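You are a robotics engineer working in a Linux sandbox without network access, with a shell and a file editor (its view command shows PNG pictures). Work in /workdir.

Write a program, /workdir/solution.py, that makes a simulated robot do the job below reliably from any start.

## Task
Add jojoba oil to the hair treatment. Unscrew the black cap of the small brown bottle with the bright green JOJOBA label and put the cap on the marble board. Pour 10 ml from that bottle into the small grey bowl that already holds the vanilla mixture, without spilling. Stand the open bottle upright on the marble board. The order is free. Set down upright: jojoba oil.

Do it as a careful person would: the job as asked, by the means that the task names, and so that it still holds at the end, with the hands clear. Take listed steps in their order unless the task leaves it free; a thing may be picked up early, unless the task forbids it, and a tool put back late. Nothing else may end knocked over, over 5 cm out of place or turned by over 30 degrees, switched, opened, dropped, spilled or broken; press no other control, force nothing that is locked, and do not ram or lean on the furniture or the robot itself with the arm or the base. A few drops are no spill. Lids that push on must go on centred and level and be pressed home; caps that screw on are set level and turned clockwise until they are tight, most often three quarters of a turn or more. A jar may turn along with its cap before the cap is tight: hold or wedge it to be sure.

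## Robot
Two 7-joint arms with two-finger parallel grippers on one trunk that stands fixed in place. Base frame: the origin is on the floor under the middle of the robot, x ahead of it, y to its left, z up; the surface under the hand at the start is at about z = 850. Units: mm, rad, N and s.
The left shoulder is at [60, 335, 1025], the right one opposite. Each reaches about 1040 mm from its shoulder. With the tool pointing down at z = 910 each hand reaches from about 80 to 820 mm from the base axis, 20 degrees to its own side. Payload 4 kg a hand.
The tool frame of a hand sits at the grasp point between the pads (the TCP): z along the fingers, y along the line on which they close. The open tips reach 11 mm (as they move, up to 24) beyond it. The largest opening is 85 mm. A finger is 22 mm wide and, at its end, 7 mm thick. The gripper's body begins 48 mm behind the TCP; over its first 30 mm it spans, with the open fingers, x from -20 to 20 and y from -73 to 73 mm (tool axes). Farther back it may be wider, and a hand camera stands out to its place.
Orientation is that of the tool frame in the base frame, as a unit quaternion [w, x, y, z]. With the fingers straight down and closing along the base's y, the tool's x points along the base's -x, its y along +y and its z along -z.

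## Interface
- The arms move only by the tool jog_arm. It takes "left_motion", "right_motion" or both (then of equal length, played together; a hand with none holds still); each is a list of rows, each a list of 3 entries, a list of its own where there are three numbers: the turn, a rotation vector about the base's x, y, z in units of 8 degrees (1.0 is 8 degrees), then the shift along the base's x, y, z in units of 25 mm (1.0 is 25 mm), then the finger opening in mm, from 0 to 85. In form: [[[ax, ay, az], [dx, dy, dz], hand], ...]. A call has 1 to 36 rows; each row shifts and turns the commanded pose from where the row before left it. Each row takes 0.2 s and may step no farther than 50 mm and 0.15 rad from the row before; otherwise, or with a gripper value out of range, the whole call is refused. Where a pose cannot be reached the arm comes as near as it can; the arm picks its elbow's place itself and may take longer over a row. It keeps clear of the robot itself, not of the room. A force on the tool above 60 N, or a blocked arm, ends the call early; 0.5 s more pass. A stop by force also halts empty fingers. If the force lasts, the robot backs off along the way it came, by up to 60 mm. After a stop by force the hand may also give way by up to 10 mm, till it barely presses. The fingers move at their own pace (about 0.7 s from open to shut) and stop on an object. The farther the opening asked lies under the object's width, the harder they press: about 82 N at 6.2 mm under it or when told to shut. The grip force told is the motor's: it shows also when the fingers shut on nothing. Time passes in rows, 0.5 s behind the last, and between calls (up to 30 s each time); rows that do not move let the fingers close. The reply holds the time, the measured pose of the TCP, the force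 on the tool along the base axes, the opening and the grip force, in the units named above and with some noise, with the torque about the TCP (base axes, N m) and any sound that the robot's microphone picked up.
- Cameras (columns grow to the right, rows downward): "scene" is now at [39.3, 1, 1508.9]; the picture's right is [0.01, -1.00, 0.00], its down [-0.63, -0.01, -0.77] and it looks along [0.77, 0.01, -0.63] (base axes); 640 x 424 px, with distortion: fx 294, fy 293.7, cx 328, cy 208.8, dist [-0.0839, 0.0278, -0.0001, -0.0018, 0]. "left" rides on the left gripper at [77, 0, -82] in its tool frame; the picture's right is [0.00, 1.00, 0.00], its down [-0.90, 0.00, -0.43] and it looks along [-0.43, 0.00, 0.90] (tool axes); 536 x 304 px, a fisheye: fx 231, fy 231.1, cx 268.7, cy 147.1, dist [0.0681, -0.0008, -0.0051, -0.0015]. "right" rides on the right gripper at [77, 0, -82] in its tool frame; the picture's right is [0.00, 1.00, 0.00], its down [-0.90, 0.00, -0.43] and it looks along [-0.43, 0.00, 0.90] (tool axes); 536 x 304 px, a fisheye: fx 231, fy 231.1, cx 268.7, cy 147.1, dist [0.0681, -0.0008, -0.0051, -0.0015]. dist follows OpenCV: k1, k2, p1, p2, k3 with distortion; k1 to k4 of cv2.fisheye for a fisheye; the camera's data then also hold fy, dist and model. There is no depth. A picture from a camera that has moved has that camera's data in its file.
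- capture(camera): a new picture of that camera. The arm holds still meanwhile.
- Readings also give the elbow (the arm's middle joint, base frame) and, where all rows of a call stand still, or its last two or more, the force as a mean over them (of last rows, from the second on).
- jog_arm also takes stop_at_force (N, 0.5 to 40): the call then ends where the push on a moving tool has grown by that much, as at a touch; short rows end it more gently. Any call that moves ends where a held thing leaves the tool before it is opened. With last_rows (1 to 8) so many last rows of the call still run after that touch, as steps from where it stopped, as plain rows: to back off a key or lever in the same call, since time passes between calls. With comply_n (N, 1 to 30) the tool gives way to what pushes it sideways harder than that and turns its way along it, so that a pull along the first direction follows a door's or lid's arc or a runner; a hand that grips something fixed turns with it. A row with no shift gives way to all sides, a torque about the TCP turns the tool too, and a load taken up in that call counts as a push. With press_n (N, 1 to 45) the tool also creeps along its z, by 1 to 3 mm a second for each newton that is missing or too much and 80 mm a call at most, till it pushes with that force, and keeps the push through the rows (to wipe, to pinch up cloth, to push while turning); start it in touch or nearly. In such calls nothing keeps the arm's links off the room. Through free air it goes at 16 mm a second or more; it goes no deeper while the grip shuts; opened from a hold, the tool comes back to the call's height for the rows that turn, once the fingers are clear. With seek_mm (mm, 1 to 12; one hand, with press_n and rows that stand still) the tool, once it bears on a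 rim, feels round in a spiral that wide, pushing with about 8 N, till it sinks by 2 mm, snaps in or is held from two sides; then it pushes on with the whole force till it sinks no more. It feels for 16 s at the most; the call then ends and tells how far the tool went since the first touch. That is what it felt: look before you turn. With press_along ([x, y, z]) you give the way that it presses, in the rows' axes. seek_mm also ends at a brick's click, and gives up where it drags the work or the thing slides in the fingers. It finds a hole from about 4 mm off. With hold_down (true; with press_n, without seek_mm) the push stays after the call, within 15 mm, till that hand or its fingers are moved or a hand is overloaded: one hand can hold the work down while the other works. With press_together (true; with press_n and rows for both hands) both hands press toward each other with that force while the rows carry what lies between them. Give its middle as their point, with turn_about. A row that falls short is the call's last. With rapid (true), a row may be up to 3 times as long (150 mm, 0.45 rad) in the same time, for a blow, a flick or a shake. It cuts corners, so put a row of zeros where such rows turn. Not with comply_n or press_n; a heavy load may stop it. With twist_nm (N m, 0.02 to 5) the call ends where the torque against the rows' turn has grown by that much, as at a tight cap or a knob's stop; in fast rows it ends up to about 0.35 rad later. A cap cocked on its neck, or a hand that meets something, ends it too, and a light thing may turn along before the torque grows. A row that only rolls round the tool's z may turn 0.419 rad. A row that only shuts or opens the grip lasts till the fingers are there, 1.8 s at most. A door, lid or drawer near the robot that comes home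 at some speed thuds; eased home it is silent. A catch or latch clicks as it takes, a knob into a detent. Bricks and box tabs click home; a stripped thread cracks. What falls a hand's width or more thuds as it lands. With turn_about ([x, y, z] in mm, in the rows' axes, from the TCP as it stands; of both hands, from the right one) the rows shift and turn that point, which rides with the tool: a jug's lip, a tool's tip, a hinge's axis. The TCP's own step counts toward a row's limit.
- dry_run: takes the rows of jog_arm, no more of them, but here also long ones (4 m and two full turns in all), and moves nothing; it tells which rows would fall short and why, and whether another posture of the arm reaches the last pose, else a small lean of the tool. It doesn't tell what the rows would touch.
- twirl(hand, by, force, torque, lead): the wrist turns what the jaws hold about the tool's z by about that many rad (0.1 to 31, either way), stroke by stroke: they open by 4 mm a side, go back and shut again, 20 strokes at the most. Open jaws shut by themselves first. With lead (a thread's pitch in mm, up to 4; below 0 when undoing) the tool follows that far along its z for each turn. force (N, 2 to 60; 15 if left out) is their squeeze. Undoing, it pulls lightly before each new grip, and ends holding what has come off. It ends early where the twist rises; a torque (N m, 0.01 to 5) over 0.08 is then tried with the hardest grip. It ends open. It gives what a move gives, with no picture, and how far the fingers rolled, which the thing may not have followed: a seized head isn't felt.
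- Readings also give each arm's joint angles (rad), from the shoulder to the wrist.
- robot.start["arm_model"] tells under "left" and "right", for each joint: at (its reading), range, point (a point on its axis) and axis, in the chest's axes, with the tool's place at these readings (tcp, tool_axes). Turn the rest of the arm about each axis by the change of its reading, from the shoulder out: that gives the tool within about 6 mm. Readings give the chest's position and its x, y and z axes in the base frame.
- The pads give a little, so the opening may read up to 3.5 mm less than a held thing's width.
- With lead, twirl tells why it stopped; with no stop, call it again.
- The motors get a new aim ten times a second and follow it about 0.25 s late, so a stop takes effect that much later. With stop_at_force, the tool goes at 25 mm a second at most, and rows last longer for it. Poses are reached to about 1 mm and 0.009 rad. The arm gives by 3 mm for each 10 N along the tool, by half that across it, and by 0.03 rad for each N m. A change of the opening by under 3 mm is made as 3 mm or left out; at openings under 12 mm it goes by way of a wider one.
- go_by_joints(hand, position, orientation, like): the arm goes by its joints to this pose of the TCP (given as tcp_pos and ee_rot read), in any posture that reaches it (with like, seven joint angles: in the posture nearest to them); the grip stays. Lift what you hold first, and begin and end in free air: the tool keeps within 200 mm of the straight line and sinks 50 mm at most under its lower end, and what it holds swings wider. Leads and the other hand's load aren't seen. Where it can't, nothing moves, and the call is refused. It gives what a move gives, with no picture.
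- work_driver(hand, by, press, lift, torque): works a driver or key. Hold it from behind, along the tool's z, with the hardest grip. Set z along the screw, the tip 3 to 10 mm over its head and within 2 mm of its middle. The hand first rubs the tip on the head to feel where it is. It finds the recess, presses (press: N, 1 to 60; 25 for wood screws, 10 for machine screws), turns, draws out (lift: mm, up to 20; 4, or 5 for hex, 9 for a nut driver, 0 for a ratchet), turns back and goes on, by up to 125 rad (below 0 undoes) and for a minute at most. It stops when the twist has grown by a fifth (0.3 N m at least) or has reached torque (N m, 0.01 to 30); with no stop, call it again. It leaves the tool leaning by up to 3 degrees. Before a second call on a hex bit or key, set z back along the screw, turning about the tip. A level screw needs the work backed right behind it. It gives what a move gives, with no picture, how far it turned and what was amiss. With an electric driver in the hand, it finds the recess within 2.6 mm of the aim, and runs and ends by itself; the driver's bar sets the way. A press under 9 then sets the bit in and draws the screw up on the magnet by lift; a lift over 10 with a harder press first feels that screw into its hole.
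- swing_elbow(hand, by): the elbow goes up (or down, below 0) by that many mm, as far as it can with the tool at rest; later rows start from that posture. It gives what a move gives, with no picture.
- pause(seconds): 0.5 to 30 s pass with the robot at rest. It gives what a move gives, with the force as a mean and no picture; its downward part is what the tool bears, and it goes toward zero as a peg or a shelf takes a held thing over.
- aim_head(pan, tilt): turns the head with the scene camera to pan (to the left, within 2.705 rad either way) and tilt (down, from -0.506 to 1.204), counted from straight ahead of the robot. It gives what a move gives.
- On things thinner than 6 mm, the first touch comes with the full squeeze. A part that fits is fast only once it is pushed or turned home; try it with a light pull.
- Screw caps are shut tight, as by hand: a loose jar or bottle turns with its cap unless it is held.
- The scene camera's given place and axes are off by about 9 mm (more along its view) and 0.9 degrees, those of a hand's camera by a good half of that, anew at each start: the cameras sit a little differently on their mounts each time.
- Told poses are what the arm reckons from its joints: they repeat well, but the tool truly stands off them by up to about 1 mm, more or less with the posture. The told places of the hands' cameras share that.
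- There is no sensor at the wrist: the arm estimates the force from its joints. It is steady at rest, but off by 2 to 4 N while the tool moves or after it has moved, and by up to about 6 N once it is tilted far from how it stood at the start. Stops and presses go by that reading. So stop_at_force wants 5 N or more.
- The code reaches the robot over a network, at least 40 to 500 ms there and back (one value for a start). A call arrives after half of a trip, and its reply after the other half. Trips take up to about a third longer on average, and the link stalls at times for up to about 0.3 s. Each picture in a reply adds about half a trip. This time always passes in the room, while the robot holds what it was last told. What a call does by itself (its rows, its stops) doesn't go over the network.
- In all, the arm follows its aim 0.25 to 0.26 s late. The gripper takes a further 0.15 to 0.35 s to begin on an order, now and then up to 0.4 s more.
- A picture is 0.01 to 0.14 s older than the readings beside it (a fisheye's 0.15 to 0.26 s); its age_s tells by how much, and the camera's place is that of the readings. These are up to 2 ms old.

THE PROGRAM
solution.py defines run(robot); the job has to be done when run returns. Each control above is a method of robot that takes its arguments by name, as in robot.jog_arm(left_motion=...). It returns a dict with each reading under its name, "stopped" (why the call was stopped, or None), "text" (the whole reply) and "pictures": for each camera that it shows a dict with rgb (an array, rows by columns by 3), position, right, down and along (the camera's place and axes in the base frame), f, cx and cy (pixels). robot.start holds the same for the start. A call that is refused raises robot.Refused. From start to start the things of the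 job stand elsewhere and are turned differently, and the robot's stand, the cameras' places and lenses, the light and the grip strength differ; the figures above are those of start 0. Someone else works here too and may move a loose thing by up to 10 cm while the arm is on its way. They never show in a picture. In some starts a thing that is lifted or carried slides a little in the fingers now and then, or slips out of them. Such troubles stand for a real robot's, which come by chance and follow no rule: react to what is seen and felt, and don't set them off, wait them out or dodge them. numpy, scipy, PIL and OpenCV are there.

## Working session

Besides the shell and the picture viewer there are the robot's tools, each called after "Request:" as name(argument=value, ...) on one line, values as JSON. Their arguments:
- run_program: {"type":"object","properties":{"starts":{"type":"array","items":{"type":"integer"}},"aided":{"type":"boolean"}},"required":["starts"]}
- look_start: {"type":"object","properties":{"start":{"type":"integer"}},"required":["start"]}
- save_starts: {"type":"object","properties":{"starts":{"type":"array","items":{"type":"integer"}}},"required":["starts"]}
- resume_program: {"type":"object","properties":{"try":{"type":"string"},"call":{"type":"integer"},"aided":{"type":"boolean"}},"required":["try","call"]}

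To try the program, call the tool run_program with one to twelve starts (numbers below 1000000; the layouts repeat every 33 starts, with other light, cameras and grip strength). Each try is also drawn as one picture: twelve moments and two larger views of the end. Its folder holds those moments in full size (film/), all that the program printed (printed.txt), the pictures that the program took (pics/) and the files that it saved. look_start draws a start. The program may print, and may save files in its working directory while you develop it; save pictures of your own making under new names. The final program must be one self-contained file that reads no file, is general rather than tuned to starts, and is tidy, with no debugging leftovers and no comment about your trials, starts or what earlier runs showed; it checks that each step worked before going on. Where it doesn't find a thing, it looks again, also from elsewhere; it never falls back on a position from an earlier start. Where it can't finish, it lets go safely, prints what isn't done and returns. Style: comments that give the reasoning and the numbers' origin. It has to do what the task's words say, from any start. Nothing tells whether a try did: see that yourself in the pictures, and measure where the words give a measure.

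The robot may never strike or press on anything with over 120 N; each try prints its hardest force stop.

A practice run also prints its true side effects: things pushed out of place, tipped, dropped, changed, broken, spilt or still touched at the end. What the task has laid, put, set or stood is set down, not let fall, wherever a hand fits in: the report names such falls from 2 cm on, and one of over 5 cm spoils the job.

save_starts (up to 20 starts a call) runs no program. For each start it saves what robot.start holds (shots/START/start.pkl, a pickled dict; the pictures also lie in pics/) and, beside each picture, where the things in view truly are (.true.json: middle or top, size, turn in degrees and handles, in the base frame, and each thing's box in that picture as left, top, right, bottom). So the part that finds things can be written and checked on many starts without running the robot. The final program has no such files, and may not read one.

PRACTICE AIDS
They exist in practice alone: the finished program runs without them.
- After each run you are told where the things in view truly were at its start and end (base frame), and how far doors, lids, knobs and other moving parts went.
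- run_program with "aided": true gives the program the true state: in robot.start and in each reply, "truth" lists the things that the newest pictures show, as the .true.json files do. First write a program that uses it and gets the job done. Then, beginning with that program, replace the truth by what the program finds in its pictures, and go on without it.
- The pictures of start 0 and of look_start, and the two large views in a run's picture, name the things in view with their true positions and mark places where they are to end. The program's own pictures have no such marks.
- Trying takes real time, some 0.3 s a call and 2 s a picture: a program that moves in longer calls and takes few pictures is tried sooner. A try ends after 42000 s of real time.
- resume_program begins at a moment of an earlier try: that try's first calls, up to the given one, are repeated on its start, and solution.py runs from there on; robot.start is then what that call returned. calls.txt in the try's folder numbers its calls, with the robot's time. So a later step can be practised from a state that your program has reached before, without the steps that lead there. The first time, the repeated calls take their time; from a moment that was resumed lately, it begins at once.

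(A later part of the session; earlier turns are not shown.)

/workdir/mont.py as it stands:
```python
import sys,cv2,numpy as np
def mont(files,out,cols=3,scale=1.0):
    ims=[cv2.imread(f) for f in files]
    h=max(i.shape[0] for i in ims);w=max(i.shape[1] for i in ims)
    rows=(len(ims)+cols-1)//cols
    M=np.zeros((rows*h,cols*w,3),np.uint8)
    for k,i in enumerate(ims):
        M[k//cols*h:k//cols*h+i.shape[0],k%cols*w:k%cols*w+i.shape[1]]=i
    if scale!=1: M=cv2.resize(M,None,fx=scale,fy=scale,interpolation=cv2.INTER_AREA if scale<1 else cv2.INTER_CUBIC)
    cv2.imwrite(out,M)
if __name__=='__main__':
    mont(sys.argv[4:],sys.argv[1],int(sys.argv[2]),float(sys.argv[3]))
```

View /workdir/tmp/m.png

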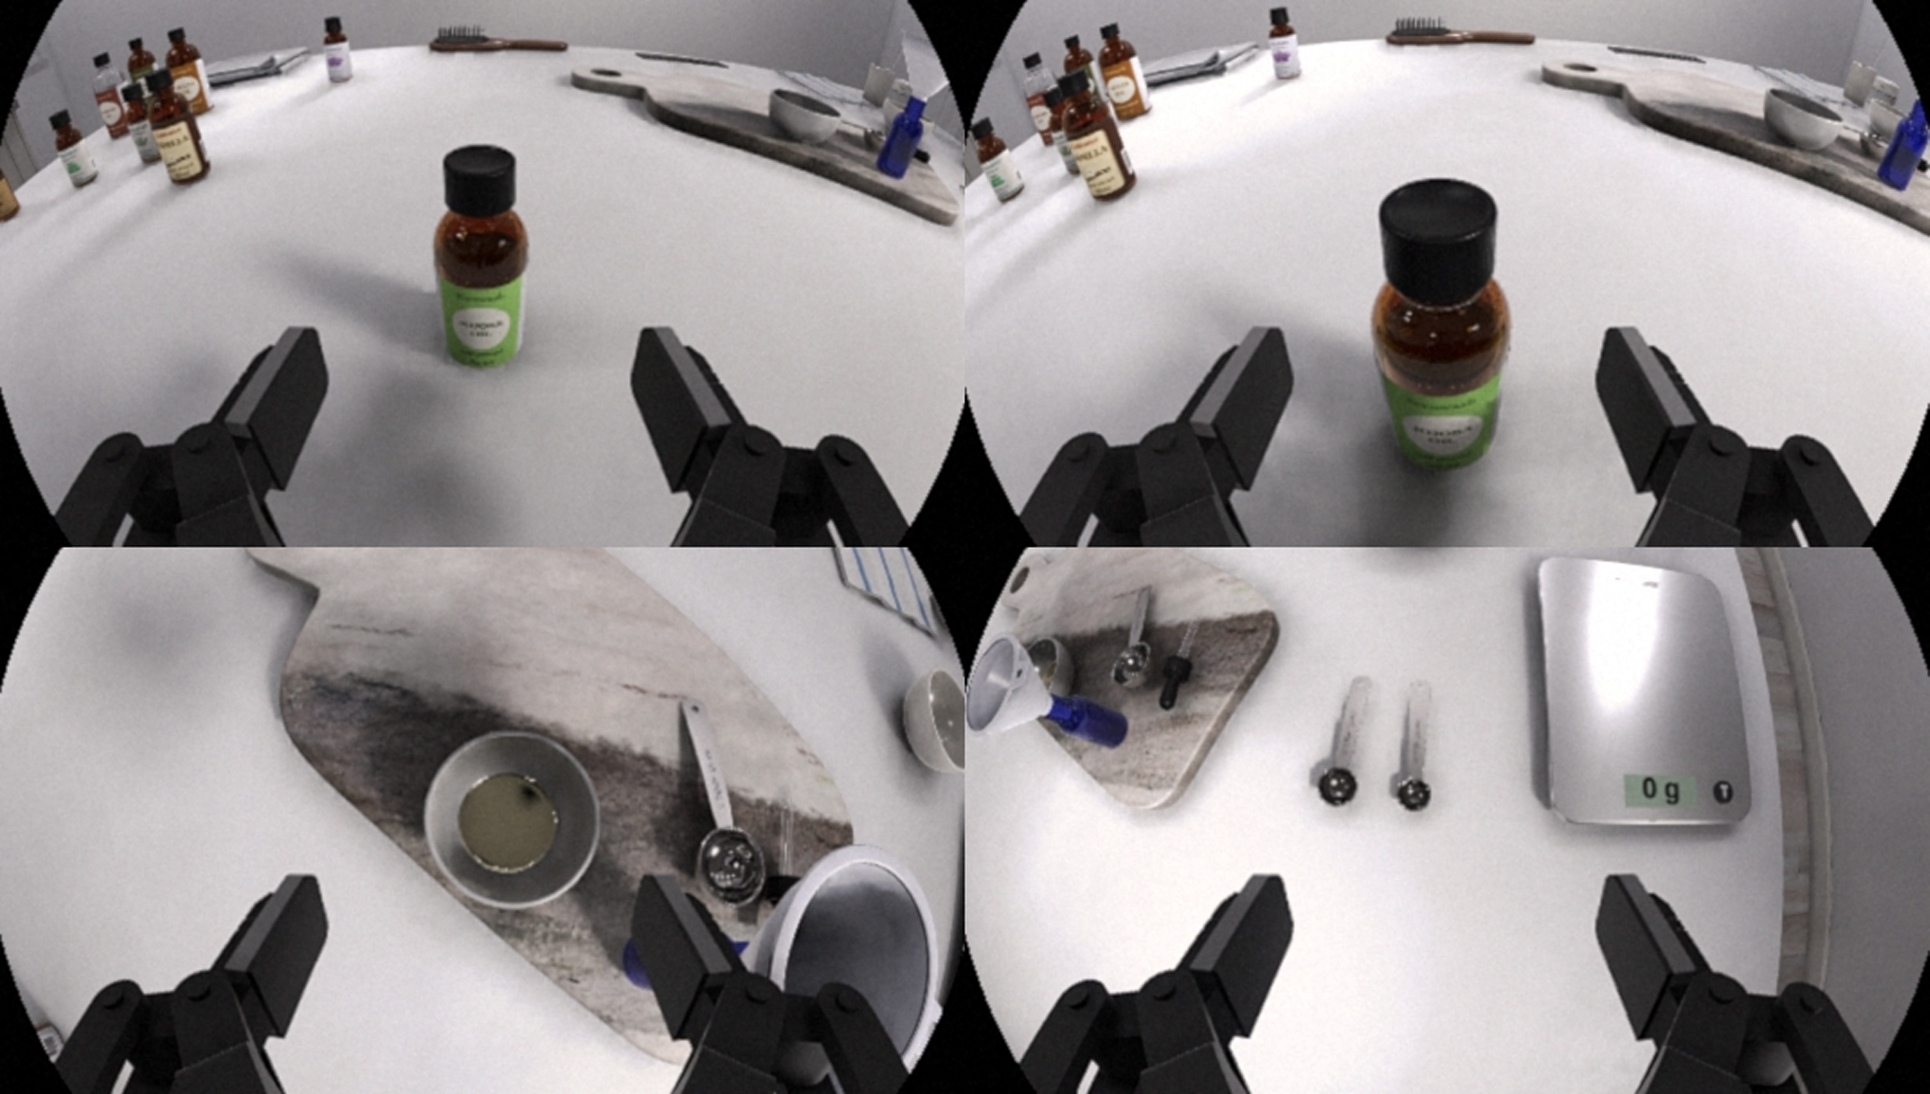

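View /workdir/tmp/m2.png

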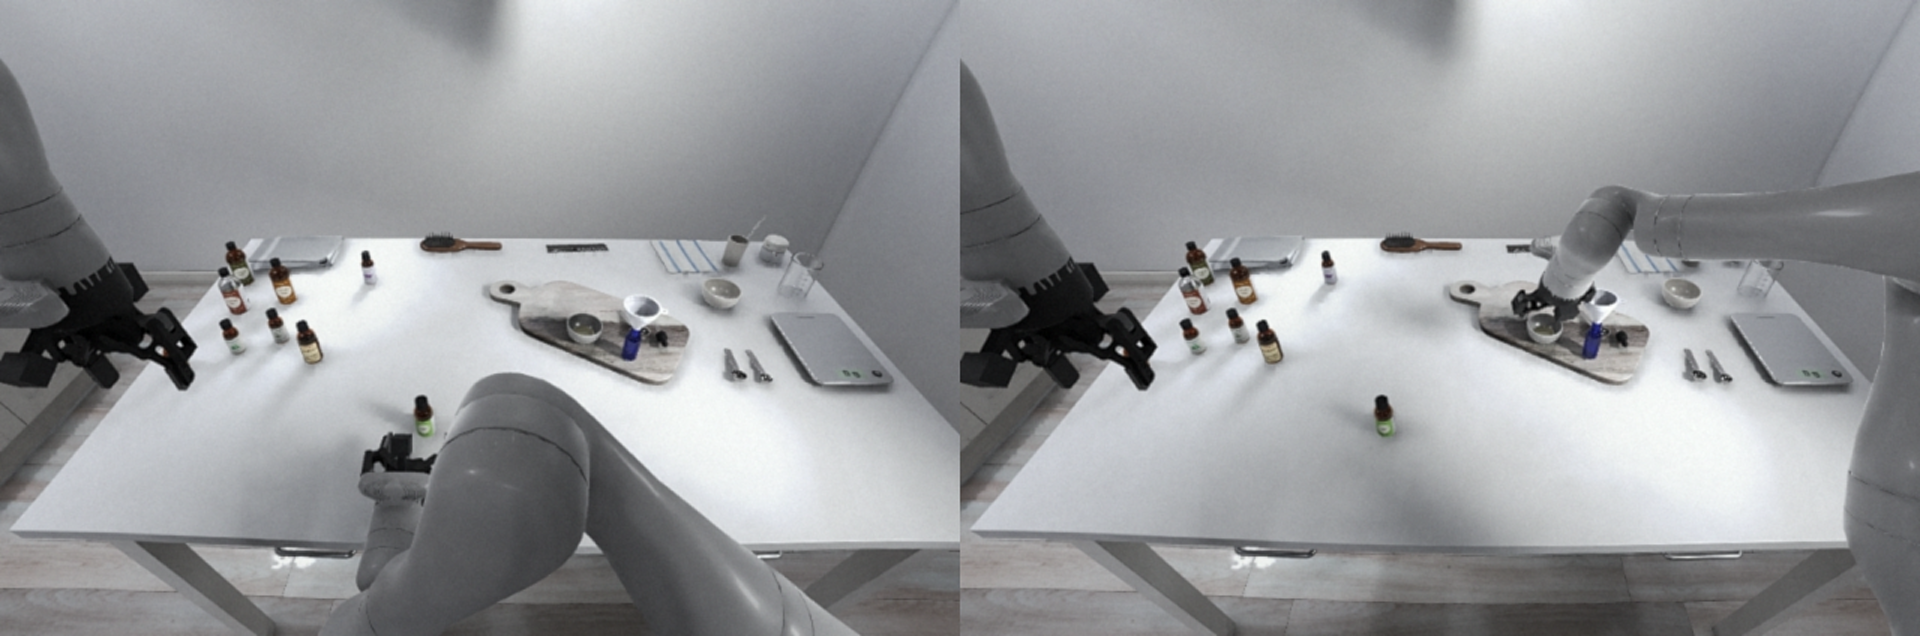

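```bash
cd /workdir; cat > base.py <<'E'
import numpy as np, pickle, time
from scipy.spatial.transform import Rotation as Rot
UP=np.array([0,0,1.])
def unit(v): v=np.asarray(v,float); return v/np.linalg.norm(v)
def quat2R(q): return Rot.from_quat([q[1],q[2],q[3],q[0]]).as_matrix()
def R2quat(R): q=Rot.from_matrix(R).as_quat(); return [float(q[3]),float(q[0]),float(q[1]),float(q[2])]
def rot(axis,a): return Rot.from_rotvec(unit(axis)*np.radians(a)).as_matrix()
def rv(R): return Rot.from_matrix(R).as_rotvec()
def hd(az): return np.array([np.cos(np.radians(az)),np.sin(np.radians(az)),0])
def toolR(az,pitch,top=True):
    h=hd(az); pitch=np.radians(pitch)
    z=h*np.cos(pitch)-UP*np.sin(pitch); x=h*np.sin(pitch)+UP*np.cos(pitch)
    if not top: x=-x
    return np.c_[x,np.cross(z,x),z]
class B:
    def __init__(s,robot):
        s.r=robot; s.last=robot.start; s.log=[]; s.grip={h:(85 if robot.start[h+'_gripper_width']>84 else max(0,robot.start[h+'_gripper_width']-8)) for h in('left','right')}
        s.cmd={h:s.pose(h) for h in s.grip}
    def pose(s,h): return np.array(s.last[h+'_tcp_pos'],float),quat2R(s.last[h+'_ee_rot'])
    def call(s,name,tag='',quiet=False,**k):
        r=getattr(s.r,name)(**k)
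        if 'left_tcp_pos' in r: s.last=r
        s.log.append((name,tag,k,r,s.last))
        if not quiet: print(len(s.log),name,tag,'t',r.get('clock'),'stopped',r.get('stopped'))
        return r
    def rows(s,h,poses,step=30,turn=0.12):
        p0,R0=s.cmd[h]; out=[]
        for p,R in poses:
            p=np.array(p,float); d=p-p0; w=rv(R@R0.T)
            n=max(1,int(np.ceil(max(np.linalg.norm(d)/step,np.linalg.norm(w)/turn))))
            out+=[[(w/n/np.radians(8)).tolist(),(d/n/25).tolist(),s.grip[h]]]*n
            p0,R0=p,R
        return out
    def path(s,h,poses,grip=None,step=30,turn=0.12,tag='',quiet=False,**k):
        if grip is not None: s.grip[h]=grip
        rows=s.rows(h,poses,step,turn); p,R=poses[-1]
        for i in range(0,len(rows),36):
            r=s.call('jog_arm',tag,quiet,**{h+'_motion':rows[i:i+36]},**k)
            if r['stopped']: break
        s.cmd[h]=s.pose(h) if r['stopped'] else (np.array(p,float),R)
        p1,R1=s.pose(h)
        if not quiet: print('   err',(p1-p).round(1),np.degrees(rv(R1@R.T)).round(2),'F',r[h+'_wrist_force'],'w',r[h+'_gripper_width'],r[h+'_grasp_force'],'q',r[h+'_joint angles'])
        extra=[l for l in r['text'].split('\n') if not l.startswith(('left','right','chest','head','clock'))]
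        if extra: print('   ',extra)
        return r
    def move(s,h,p=None,R=None,**k):
        return s.path(h,[(s.cmd[h][0] if p is None else np.array(p,float),s.cmd[h][1] if R is None else R)],**k)
    def dry(s,h,poses):
        r=s.call('dry_run',**{h+'_motion':s.rows(h,poses,1000,1.0)}); print('   ',r['text']); return r
    def gj(s,h,p,R,like=None,tag=''):
        k=dict(hand=h,position=[float(v) for v in p],orientation=R2quat(R))
        if like is not None: k['like']=[float(v) for v in like]
        r=s.call('go_by_joints',tag,**k); s.cmd[h]=s.pose(h)
        p1,R1=s.pose(h); print('   err',(p1-p).round(1),np.degrees(rv(R1@R.T)).round(2),'q',r[h+'_joint angles'],'elbow',r[h+'_elbow'])
        return r
    def cap(s,c,tag=''): return s.call('capture',tag,True,camera=c)
    def save(s): pickle.dump(s.log,open('log.pkl','wb'))
def thing(r,name):
    return [t for t in r['truth'] if t['name']==name]
E
cat > exp2.py <<'E'
def run(robot):
    b=B(robot)
    try:
        J=np.array([500,130,850.])
        b.move('left',[450,330,1150],toolR(0,90,False))
        r=b.gj('right',[380,130,1050],toolR(0,15,True),like=[1.269, 0.719, -0.361, 1.772, 1.513-np.pi, -1.468, -2.445+np.pi])
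        b.move('right',J+[-70,0,55],toolR(0,15,True))
        b.cap('right','pre')
        b.move('right',J+[0,0,32],step=15)
        b.move('right',grip=0); b.move('right')
        b.cap('right','held')
        b.move('left',J+[0,0,200],toolR(-90,90,False))
        b.cap('left','above');b.cap('scene')
        b.move('left',grip=45)
        b.move('left',J+[0,0,92],step=15)
        b.cap('left','oncap');b.cap('right','oncap');b.cap('scene')
        r=b.call('twirl',hand='left',by=-12,lead=-3,force=30,torque=1.5); print(r['text'])
        b.cmd['left']=b.pose('left')
        b.cap('left','tw');b.cap('right','tw');b.cap('scene')
    finally: b.save()
E
cat base.py exp2.py > solution.py
```

```text
(no output)
```

Request:
run_program(starts=[0])

```text
start 0: the program ran to its end; ended at 32 s after 20 calls; force stops 0; side effects: jojoba oil is still touched; picture: runs/005_start0/film.png
truly, at the start (base frame, mm): jojoba oil bottle middle [500.0, 130.0, 891.0], turned -90.0 degrees; marble board middle [781.0, -185.0, 859.0], turned -102.0 degrees; small mixing bowl middle [728.0, -178.0, 886.0], turned -102.0 degrees; bottle cap middle [500.0, 130.0, 928.0], turned -90.0 degrees; bottle cap middle [675.0, 390.0, 940.0], turned -72.0 degrees; funnel middle [668.0, -269.0, 963.0], turned -113.0 degrees; left table drawer middle [509.0, 300.0, 751.0], slid to 0.0 (shut 0.0, open 320.0); vanilla extract bottle middle [675.0, 390.0, 897.0], turned -72.0 degrees; cobalt dropper bottle middle [670.0, -264.0, 907.0], turned -102.0 degrees
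truly, at the end (base frame, mm): jojoba oil bottle middle [500.0, 130.0, 891.0], turned -90.0 degrees; marble board middle [781.0, -185.0, 859.0], turned -102.0 degrees; small mixing bowl middle [728.0, -178.0, 886.0], turned -102.0 degrees; bottle cap middle [500.0, 130.0, 928.0], turned -90.0 degrees; left table drawer middle [509.0, 300.0, 751.0], slid to 0.0 (shut 0.0, open 320.0); bottle cap middle [675.0, 390.0, 940.0], turned -72.0 degrees; vanilla extract bottle middle [675.0, 390.0, 897.0], turned -72.0 degrees; bottle cap middle [730.0, 480.0, 925.0], turned -78.0 degrees; rosemary oil bottle middle [730.0, 480.0, 889.0], turned -78.0 degrees; cobalt dropper bottle middle [670.0, -264.0, 907.0], turned -102.0 degrees; funnel middle [668.0, -269.0, 963.0], turned -113.0 degrees; bottle cap middle [695.0, 565.0, 925.0], turned -65.0 degrees; peppermint oil bottle middle [695.0, 565.0, 889.0], turned -65.0 degrees
truly, parts that move: left table drawer slides from 0 (shut) to 320 (open) mm: 0 at the start, 0 to 0 on the way, 0 at the end; left bulb wall of the serum bottle slides from 0 (shut) to 4 (open) mm: -0 at the start, -0 to -0 on the way, -0 at the end; right bulb wall of the serum bottle slides from 0 (shut) to 4 (open) mm: -0 at the start, -0 to -0 on the way, -0 at the end
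1 jog_arm  t 2.0 stopped None
   err [-0.2  0.7  0.2] [-0.11  0.   -0.  ] F [-1.0, -2.5, -4.3] w 85.2 0.2 q [-0.405, 0.22, -0.529, 1.307, 0.108, 1.644, 3.037]
2 go_by_joints  t 12.2 stopped None
   err [ 0.3  0.1 -0.5] [-0.21  0.11  0.27] q [1.316, 0.661, -0.311, 1.766, -1.614, -1.51, 0.744] elbow [130.1, -83.0, 1358.2]
3 jog_arm  t 14.1 stopped None
   err [-0.1 -0.5 -0.4] [-0.02  0.11 -0.16] F [-1.1, 2.5, 3.8] w 85.2 0.1 q [1.264, 0.962, -0.234, 1.782, -1.45, -1.436, 0.44]
5 jog_arm  t 16.1 stopped None
   err [0.1 0.  0.4] [ 0.05 -0.05 -0.25] F [-0.3, 1.5, 3.3] w 85.2 0.1 q [1.152, 1.023, -0.187, 1.714, -1.333, -1.349, 0.452]
6 jog_arm  t 18.2 stopped None
   err [-0.3  0.1  0.7] [ 0.05 -0.05 -0.25] F [-0.4, 1.9, 3.3] w 33.2 81.6 q [1.152, 1.021, -0.187, 1.716, -1.333, -1.349, 0.452]
7 jog_arm  t 19.2 stopped None
   err [-0.3  0.1  0.7] [ 0.05 -0.05 -0.25] F [-0.4, 1.8, 3.4] w 33.2 81.5 q [1.152, 1.021, -0.187, 1.716, -1.333, -1.349, 0.452]
9 jog_arm  t 22.4 stopped None
   err [-12.7  47.5  24. ] [-0.33 -0.16 21.86] F [-1.3, 1.6, -1.9] w 85.2 0.1 q [-0.274, 1.07, -1.995, 1.328, 1.129, 2.051, 3.056]
12 jog_arm  t 24.8 stopped None
   err [-12.8  47.5  24. ] [-0.24 -0.24 22.02] F [-0.3, 2.3, -2.2] w 45.2 0.0 q [-0.276, 1.068, -1.991, 1.328, 1.129, 2.047, 3.056]
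13 jog_arm  t 27.1 stopped None
   err [-12.5  47.5  23.3] [-0.24 -0.24 22.02] F [0.4, -1.0, -0.6] w 45.2 0.1 q [-0.353, 1.162, -1.826, 1.578, 1.152, 1.798, 3.0]
17 twirl  t 30.8 stopped the jaws are shut, and hold nothing
clock: 30.8
left_tcp_pos: [487.4, 177.4, 965.7]
left_ee_rot: [0.003, 0.559, 0.829, 0.0]
left_wrist_force: [0.3, -1.1, -0.5]
left_mean force: [0.24, -0.84, -0.54]
left_wrist_torque: [0.11, 0.05, -0.21]
left_gripper_width: 0.0
left_grasp_force: 63.8
left_joint angles: [-0.353, 1.162, -1.826, 1.578, 1.152, 1.798, 3.0]
left_elbow: [414.9, 474.7, 1198.1]
right_tcp_pos: [499.7, 130.0, 882.7]
right_ee_rot: [0.001, 0.793, -0.002, 0.609]
right_wrist_force: [-0.4, 1.8, 3.2]
right_mean force: [-0.27, 1.78, 3.21]
right_wrist_torque: [0.03, 0.7, -0.61]
right_gripper_width: 33.2
right_grasp_force: 81.8
right_joint angles: [1.152, 1.021, -0.187, 1.716, -1.333, -1.349, 0.452]
right_elbow: [211.0, -4.9, 1246.0]
chest position: [0.2, 0.1, 1024.8]
chest axes: [[1.0, 0.0, 0.0], [0.0, 1.0, 0.0], [0.0, 0.0, 1.0]]
head pan, tilt: [0.01, 0.688]
fingers rolled: 0.0
strokes: 0
stopped: the jaws are shut, and hold nothing
```

```bash
cd /workdir; python3 - <<'E'
import pickle
L=pickle.load(open('runs/005_start0/log.pkl','rb'))
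print(L[8][3]['text'])
E
sed -i "s/toolR(-90,90,False)/toolR(150,90,False)/" exp2.py
python3 - <<'E'
s=open('/workdir/base.py').read()
s=s.replace("s.cmd[h]=s.pose(h) if r['stopped'] else","s.cmd[h]=s.pose(h) if r['stopped'] or 'short' in r['text'] else")
s=s.replace("if not l.startswith(('left','right','chest','head','clock'))]","if 'short' in l or not l.startswith(('left','right','chest','head','clock'))]")
open('/workdir/base.py','w').write(s)
E
cat base.py exp2.py > solution.py
```

```text
clock: 22.4
left_tcp_pos: [487.3, 177.5, 1074.0]
left_ee_rot: [0.003, 0.56, 0.828, -0.001]
left_wrist_force: [-1.3, 1.6, -1.9]
left_wrist_torque: [-0.25, -0.21, -0.02]
left_gripper_width: 85.2
left_grasp_force: 0.1
left_joint angles: [-0.274, 1.07, -1.995, 1.328, 1.129, 2.051, 3.056]
left_elbow: [409.3, 442.9, 1232.0]
left hand out of reach, approached as far as the arm can: row 11 (row 11: joint 6, 7 at its end (1 is at the shoulder); short by 6.0 mm and 0.052 rad)
right_tcp_pos: [499.7, 130.2, 882.7]
right_ee_rot: [0.001, 0.793, -0.002, 0.609]
right_wrist_force: [-0.2, 1.9, 3.3]
right_wrist_torque: [0.05, 0.68, -0.59]
right_gripper_width: 33.2
right_grasp_force: 81.4
right_joint angles: [1.152, 1.021, -0.187, 1.716, -1.333, -1.349, 0.452]
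right_elbow: [211.0, -5.0, 1246.0]
left joints allow a turn about the tool's z of: [0.0, -6.283]
chest position: [0.2, 0.1, 1024.8]
chest axes: [[1.0, -0.0001, 0.0], [0.0001, 1.0, 0.0], [0.0, 0.0, 1.0]]
head pan, tilt: [0.01, 0.688]
```

Request:
run_program(starts=[0], aided=true)

```text
start 0: the program ran to its end; ended at 75 s after 20 calls; force stops 0; side effects: jojoba oil is still touched; jojoba oil/cap is still touched; picture: runs/006_start0/film.png
truly, at the start (base frame, mm): jojoba oil bottle middle [500.0, 130.0, 891.0], turned -90.0 degrees; marble board middle [781.0, -185.0, 859.0], turned -102.0 degrees; small mixing bowl middle [728.0, -178.0, 886.0], turned -102.0 degrees; bottle cap middle [500.0, 130.0, 928.0], turned -90.0 degrees; bottle cap middle [675.0, 390.0, 940.0], turned -72.0 degrees; funnel middle [668.0, -269.0, 963.0], turned -113.0 degrees; left table drawer middle [509.0, 300.0, 751.0], slid to 0.0 (shut 0.0, open 320.0); vanilla extract bottle middle [675.0, 390.0, 897.0], turned -72.0 degrees; cobalt dropper bottle middle [670.0, -264.0, 907.0], turned -102.0 degrees
truly, at the end (base frame, mm): jojoba oil bottle middle [500.0, 131.0, 893.0], turned -90.0 degrees; marble board middle [781.0, -185.0, 859.0], turned -102.0 degrees; small mixing bowl middle [728.0, -178.0, 886.0], turned -102.0 degrees; bottle cap middle [499.0, 131.0, 939.0], turned 100.0 degrees; left table drawer middle [509.0, 300.0, 751.0], slid to 0.0 (shut 0.0, open 320.0); vanilla extract bottle middle [675.0, 390.0, 897.0], turned -72.0 degrees; bottle cap middle [675.0, 390.0, 940.0], turned -72.0 degrees; rosemary oil bottle middle [730.0, 480.0, 889.0], turned -78.0 degrees; bottle cap middle [730.0, 480.0, 925.0], turned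 -78.0 degrees; cobalt dropper bottle middle [670.0, -264.0, 907.0], turned -102.0 degrees; funnel middle [668.0, -269.0, 963.0], turned -113.0 degrees
truly, parts that move: left table drawer slides from 0 (shut) to 320 (open) mm: 0 at the start, 0 to 0 on the way, 0 at the end; left bulb wall of the serum bottle slides from 0 (shut) to 4 (open) mm: -0 at the start, -0 to -0 on the way, -0 at the end; right bulb wall of the serum bottle slides from 0 (shut) to 4 (open) mm: -0 at the start, -0 to -0 on the way, -0 at the end
1 jog_arm  t 2.0 stopped None
   err [-0.2  0.7  0.2] [-0.11  0.   -0.  ] F [-1.0, -2.5, -4.3] w 85.2 0.2 q [-0.405, 0.22, -0.529, 1.307, 0.108, 1.644, 3.037]
2 go_by_joints  t 12.2 stopped None
   err [ 0.3  0.1 -0.5] [-0.21  0.11  0.27] q [1.316, 0.661, -0.311, 1.766, -1.614, -1.51, 0.744] elbow [130.1, -83.0, 1358.2]
3 jog_arm  t 14.1 stopped None
   err [-0.1 -0.5 -0.4] [-0.02  0.11 -0.16] F [-1.1, 2.5, 3.8] w 85.2 0.1 q [1.264, 0.962, -0.234, 1.782, -1.45, -1.436, 0.44]
5 jog_arm  t 16.1 stopped None
   err [0.1 0.  0.4] [ 0.05 -0.05 -0.25] F [-0.3, 1.5, 3.3] w 85.2 0.1 q [1.152, 1.023, -0.187, 1.714, -1.333, -1.349, 0.452]
6 jog_arm  t 18.2 stopped None
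   err [-0.3  0.1  0.7] [ 0.05 -0.05 -0.25] F [-0.4, 1.9, 3.3] w 33.2 81.6 q [1.152, 1.021, -0.187, 1.716, -1.333, -1.349, 0.452]
7 jog_arm  t 19.2 stopped None
   err [-0.3  0.1  0.7] [ 0.05 -0.05 -0.25] F [-0.4, 1.8, 3.4] w 33.2 81.5 q [1.152, 1.021, -0.187, 1.716, -1.333, -1.349, 0.452]
9 jog_arm  t 24.6 stopped None
   err [ 0.6 -0.2  1.1] [0.17 0.19 0.34] F [2.1, -0.5, -0.5] w 85.2 0.1 q [0.333, 0.435, -0.148, 1.29, 0.066, 1.426, 0.04]
12 jog_arm  t 26.9 stopped None
   err [ 0.9 -0.2  1.2] [0.17 0.19 0.09] F [1.6, 0.0, -0.8] w 45.2 0.2 q [0.332, 0.435, -0.15, 1.29, 0.066, 1.426, 0.044]
13 jog_arm  t 29.3 stopped None
   err [ 0.6 -0.4  1.4] [0.17 0.19 0.09] F [1.5, -1.6, -1.0] w 45.2 0.0 q [0.332, 0.513, -0.145, 1.524, 0.082, 1.115, 0.026]
17 twirl  t 73.7 stopped it has come off its thread and is still held
clock: 73.7
left_tcp_pos: [499.5, 130.9, 953.8]
left_ee_rot: [-0.001, 0.173, 0.985, -0.003]
left_wrist_force: [-0.6, -1.1, -2.4]
left_wrist_torque: [0.21, -0.18, -0.22]
left_gripper_width: 22.8
left_grasp_force: 81.5
left_joint angles: [0.834, 0.539, 0.658, 1.536, -0.353, 1.187, -2.906]
left_elbow: [211.9, 172.1, 1383.9]
right_tcp_pos: [500.0, 130.5, 884.4]
right_ee_rot: [0.001, 0.793, -0.002, 0.609]
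right_wrist_force: [-0.3, 1.5, 2.0]
right_wrist_torque: [0.09, 0.64, -0.54]
right_gripper_width: 33.2
right_grasp_force: 81.6
right_joint angles: [1.152, 1.018, -0.187, 1.716, -1.335, -1.347, 0.456]
right_elbow: [210.1, -6.0, 1247.1]
chest position: [0.2, 0.1, 1024.8]
chest axes: [[1.0, 0.0, 0.0], [0.0, 1.0, 0.0], [0.0, 0.0, 1.0]]
head pan, tilt: [0.01, 0.688]
fingers rolled: -9.599
strokes: 4
stopped: it has come off its thread and is still held
```

```bash
cd /workdir; P=runs/006_start0/pics; ls $P/*.png | tr '\n' ' '; python3 mont.py tmp/m.png 3 1.0 $(ls $P/*.png | grep -v 000_ | sed -n '2,10p')
```

```text
runs/006_start0/pics/000_left.png runs/006_start0/pics/000_right.png runs/006_start0/pics/000_scene.png runs/006_start0/pics/005_right.png runs/006_start0/pics/010_right.png runs/006_start0/pics/013_left.png runs/006_start0/pics/014_scene.png runs/006_start0/pics/017_left.png runs/006_start0/pics/018_right.png runs/006_start0/pics/019_scene.png runs/006_start0/pics/022_left.png runs/006_start0/pics/023_right.png runs/006_start0/pics/024_scene.png 
```

View /workdir/tmp/m.png

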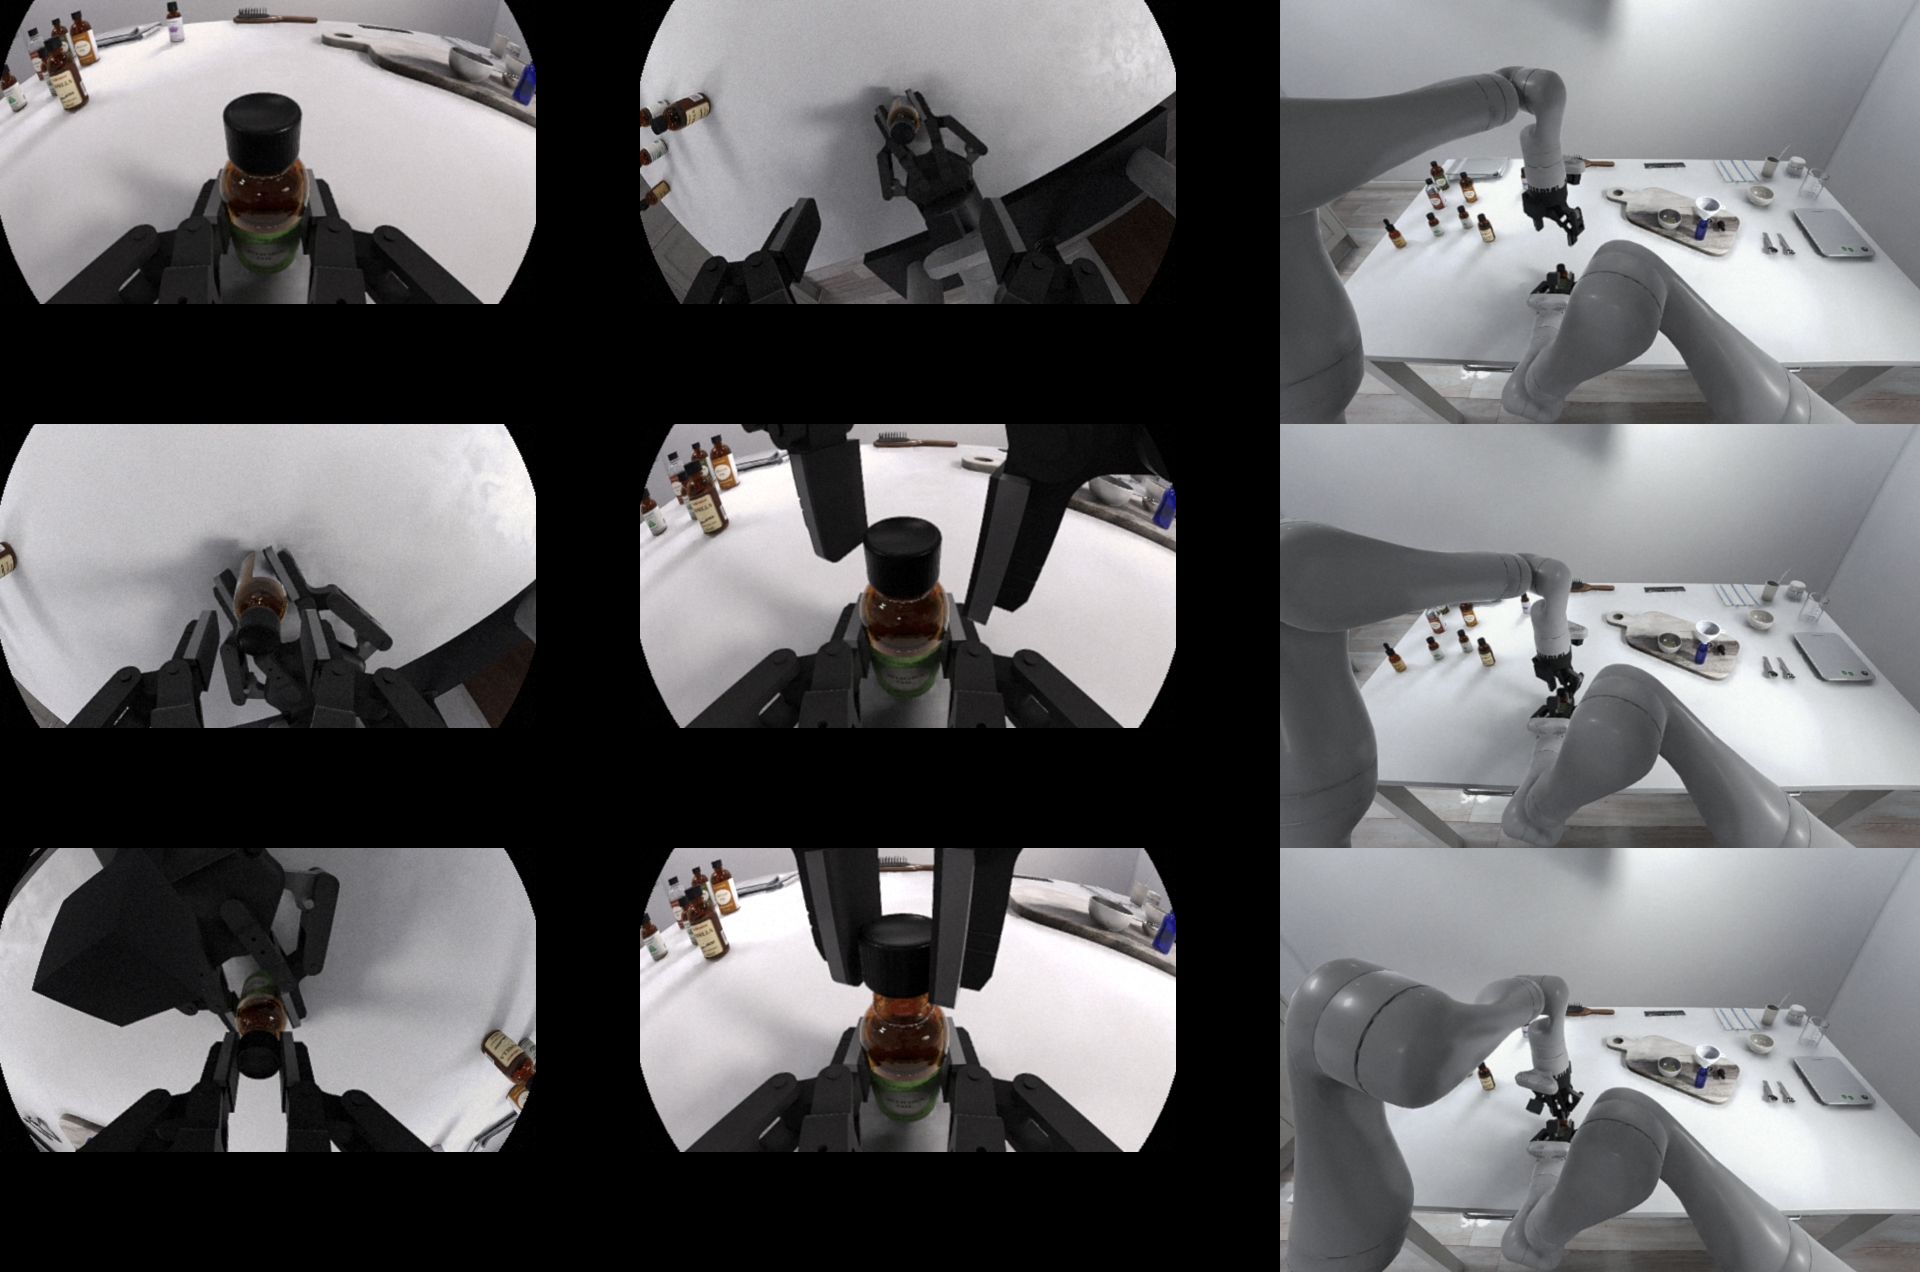

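```bash
cd /workdir; cat >> base.py <<'E'
CAMP=np.array([77,0,-82.]); CAMR=np.array([[0,1,0],[-0.9026,0,-0.4305],[-0.4305,0,0.9026]]).T
def campose(c,target):
    a=unit(np.array(target,float)-c); r=unit(np.cross(a,UP)); Rc=np.c_[r,np.cross(a,r),a]
    R=Rc@CAMR.T; return np.array(c)-R@CAMP,R
def weigh(b,az=-25,grasp=32):
    S=np.array([715,-695,868.]); R=toolR(az,15)
    p=b.cmd['right'][0]
    b.path('right',[([p[0],p[1],1090],b.cmd['right'][1])],step=20)
    b.path('right',[(S+[0,0,222],R),(S+[0,0,grasp+6],R)],step=20)
    b.move('right',S+[0,0,grasp-0.5],step=2)
    b.move('right',grip=70)
    b.move('right',S+[0,0,grasp+35]-hd(az)*110,toolR(az,20),step=15)
    b.cap('right','scale')
    b.move('right',S+[0,0,grasp],R,step=15)
    b.move('right',grip=0)
    b.move('right',S+[0,0,222],step=15)
def pourpose(W,az,beta,th,h,back=8,grasp=32):
    d=hd(az+beta); T=rot(np.cross(UP,d),th); lip=T@(np.array([0,0,82.-grasp])+7*d)
    return np.array([W[0],W[1],904+h])-back*d-lip,T@toolR(az,15)
E
cat > exp3.py <<'E'
def run(robot):
    b=B(robot)
    try:
        b.grip={'left':0,'right':0}
        p,R=b.cmd['left']
        b.move('left',p+[0,0,80],step=10)
        b.cap('right','open'); b.cap('left','capheld')
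        b.move('left',[560,100,1050],toolR(120,90,False))
        b.move('left',[760,-70,1000],toolR(0,70,True))
        b.move('left',[760,-70,905])
        b.move('left',[760,-70,880],step=3,stop_at_force=6)
        b.move('left',grip=45)
        b.move('left',[740,-70,1000])
        b.cap('left','capdown')
        b.move('left',[500,300,1150])
        weigh(b)
        W=[728,-178]
        az,be=0,-55
        b.path('right',[pourpose(W,az,be,0,230)],step=20)
        b.cap('right','upright')
        b.path('right',[pourpose(W,az,be,t,h) for t,h in((20,150),(40,80),(50,50),(60,38))],step=15,turn=0.06)
        b.move('left',*campose(np.array([840,-50,1010.]),[728,-178,890]))
        b.cap('scene')
        for t in (60,66,70,73,76,78,80,82,84,86,88):
            b.path('right',[pourpose(W,az,be,t,np.interp(t,[60,70,90],[38,28,22]))]*8,step=15,turn=0.02,quiet=True)
            b.cap('right','t%d'%t); b.cap('left','t%d'%t)
        b.path('right',[pourpose(W,az,be,t,h) for t,h in((70,28),(60,38))],step=15,turn=0.06)
        b.cap('right','back'); b.cap('left','back')
        b.move('left',[600,200,1150])
        b.path('right',[pourpose(W,az,be,t,h) for t,h in((50,50),(40,80),(20,150),(0,230))],step=15,turn=0.06)
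        b.cap('right','upright')
        weigh(b)
    finally: b.save()
E
cat base.py exp3.py > solution.py
```

```text
(no output)
```

Request:
resume_program(try="runs/006_start0", call=20, aided=true)

```text
start 0: the program ran to its end; ended at 226 s after 78 calls; force stops 0; side effects: jojoba oil is still touched; picture: runs/007_start0/film.png
truly, at the start (base frame, mm): jojoba oil bottle middle [500.0, 130.0, 891.0], turned -90.0 degrees; marble board middle [781.0, -185.0, 859.0], turned -102.0 degrees; small mixing bowl middle [728.0, -178.0, 886.0], turned -102.0 degrees; bottle cap middle [500.0, 130.0, 928.0], turned -90.0 degrees; bottle cap middle [675.0, 390.0, 940.0], turned -72.0 degrees; funnel middle [668.0, -269.0, 963.0], turned -113.0 degrees; left table drawer middle [509.0, 300.0, 751.0], slid to 0.0 (shut 0.0, open 320.0); vanilla extract bottle middle [675.0, 390.0, 897.0], turned -72.0 degrees; cobalt dropper bottle middle [670.0, -264.0, 907.0], turned -102.0 degrees
truly, at the end (base frame, mm): jojoba oil bottle middle [711.0, -694.0, 1097.0], turned -97.0 degrees; marble board middle [781.0, -185.0, 859.0], turned -102.0 degrees; small mixing bowl middle [733.0, -186.0, 886.0], turned -101.0 degrees; kitchen scale middle [705.0, -715.0, 859.0], turned -90.0 degrees; kitchen scale tare button middle [619.0, -770.0, 869.0], slid to -0.0 (shut 0.0, open 2.0); half-teaspoon measure middle [654.0, -537.0, 852.0], turned -2.0 degrees; lab beaker middle [920.0, -750.0, 897.0], turned -110.0 degrees; china bowl middle [875.0, -535.0, 871.0], turned -90.0 degrees; teaspoon measure middle [658.0, -485.0, 852.0], turned -8.0 degrees; stirring rod middle [1050.0, -661.0, 928.0], turned -90.0 degrees; utensil pot middle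 [1050.0, -640.0, 888.0], turned -90.0 degrees; dropper middle [743.0, -345.0, 876.0], turned -94.0 degrees; dial middle [1080.0, -770.0, 898.0], turned to 0.0 degrees (shut 0.0, open 355.0); bottle cap middle [675.0, 390.0, 940.0], turned -72.0 degrees; kitchen timer middle [1080.0, -770.0, 867.0], turned -102.0 degrees; funnel middle [672.0, -278.0, 963.0], turned -114.0 degrees
truly, parts that move: left table drawer slides from 0 (shut) to 320 (open) mm: 0 at the start, 0 to 0 on the way, 0 at the end; left bulb wall of the serum bottle slides from 0 (shut) to 4 (open) mm: -0 at the start, -0 to -0 on the way, -0 at the end; right bulb wall of the serum bottle slides from 0 (shut) to 4 (open) mm: -0 at the start, -0 to -0 on the way, -0 at the end; right bulb wall of the blue bottle slides from 0 (shut) to 4 (open) mm: -0 at the start, -0 to -0 on the way, -0 at the end; kitchen scale tare button slides from 0 (shut) to 2 (open) mm: -0 at the start, -0 to -0 on the way, -0 at the end; right table drawer slides from 0 (shut) to 320 (open) mm: 0 at the start, 0 to 0 on the way, 0 at the end; dial turns from 0 (shut) to 355 (open) degrees: 0 at the start, 0 to 0 on the way, 0 at the end
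103, 1.96, -0.646, -0.658, 0.38]
27 jog_arm  t 155.0 stopped None
   err [0.4 0.2 0.4] [ 0.19 -0.36 -0.03] F [-1.2, 0.4, 2.1] w 32.8 82.0 q [-0.278, 0.747, -0.663, 1.871, -0.168, -0.23, -0.426]
28 jog_arm  t 157.0 stopped None
   err [-440.9  464.7  314.9] [ 31.19 -65.17 -32.81] F [2.8, -0.9, -0.3] w 45.2 0.0 q [2.82, -0.11, 3.058, 1.148, -0.051, 2.051, -3.058]
    ['left hand out of reach, approached as far as the arm can: row 4 (row 4: joint 3, 6, 7 at its end (1 is at the shoulder); short by 19.0 mm and 0.035 rad)']
63 jog_arm  t 196.1 stopped None
   err [ 0.7 -0.6 -0.3] [ 0.32 -0.55  0.1 ] F [0.6, 0.3, 0.5] w 32.4 81.9 q [-0.284, 0.752, -0.67, 1.874, -0.161, -0.236, -0.424]
66 jog_arm  t 197.7 stopped None
   err [-243.3  162.8   84.3] [-0.01 -0.   -0.11] F [0.4, -2.1, -0.5] w 45.2 0.3 q [2.82, -0.113, 3.053, 1.148, -0.051, 2.047, -3.063]
    ['left hand out of reach, approached as far as the arm can: row 1 (row 1: joint 3, 6, 7 at its end (1 is at the shoulder); short by 25.0 mm and 0.0 rad)']
67 jog_arm  t 202.0 stopped None
   err [ 0.9 -0.8  0.8] [ 0.04 -0.21  0.32] F [-1.7, 1.7, 2.5] w 32.4 82.3 q [0.522, 0.464, 0.143, 1.962, -0.62, -0.646, 0.349]
69 jog_arm  t 203.2 stopped None
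   err [ 1.3 -0.5  1.1] [ 0.04 -0.21  0.32] F [-0.4, 1.5, 2.9] w 32.4 81.7 q [0.529, 0.454, 0.148, 1.955, -0.634, -0.63, 0.363]
70 jog_arm  t 211.2 stopped None
71 jog_arm  t 212.1 stopped None
   err [-0.1 -0.6  1.1] [ 0.03 -0.37  0.19] F [-0.1, 3.1, 2.9] w 31.6 81.9 q [-0.469, 0.927, 0.141, 1.841, 0.182, -0.956, -0.187]
72 jog_arm  t 213.6 stopped None
   err [-0.4 -0.2  0.3] [ 0.16 -0.23  0.27] F [0.2, 3.5, 3.9] w 31.6 82.2 q [-0.469, 0.941, 0.141, 1.84, 0.178, -0.967, -0.185]
73 jog_arm  t 215.1 stopped None
   err [-0.3 -0.2  0.6] [ 0.16 -0.23  0.27] F [0.0, 2.7, 4.2] w 70.4 0.0 q [-0.469, 0.941, 0.14, 1.84, 0.178, -0.965, -0.185]
74 jog_arm  t 217.4 stopped None
   err [-1.1 -0.3  0.6] [ 0.19 -0.29  0.09] F [-1.0, 1.2, 4.5] w 70.4 0.0 q [-0.49, 0.705, 0.148, 2.19, 0.23, -0.998, -0.166]
76 jog_arm  t 220.2 stopped None
   err [-0.3 -0.1  0. ] [ 0.09 -0.12  0.18] F [-0.3, 2.4, 4.3] w 70.4 0.0 q [-0.471, 0.941, 0.134, 1.841, 0.173, -0.965, -0.176]
77 jog_arm  t 222.7 stopped None
   err [-0.5  0.   0.3] [ 0.09 -0.12  0.18] F [-0.4, 2.3, 4.2] w 31.6 76.2 q [-0.471, 0.941, 0.134, 1.841, 0.173, -0.965, -0.176]
78 jog_arm  t 226.0 stopped None
   err [-0.3 -0.3  0.3] [ 0.07 -0.12  0.03] F [-0.3, 3.2, 3.5] w 31.6 75.6 q [-0.508, 0.552, 0.079, 1.765, 0.307, -0.508, -0.278]
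```

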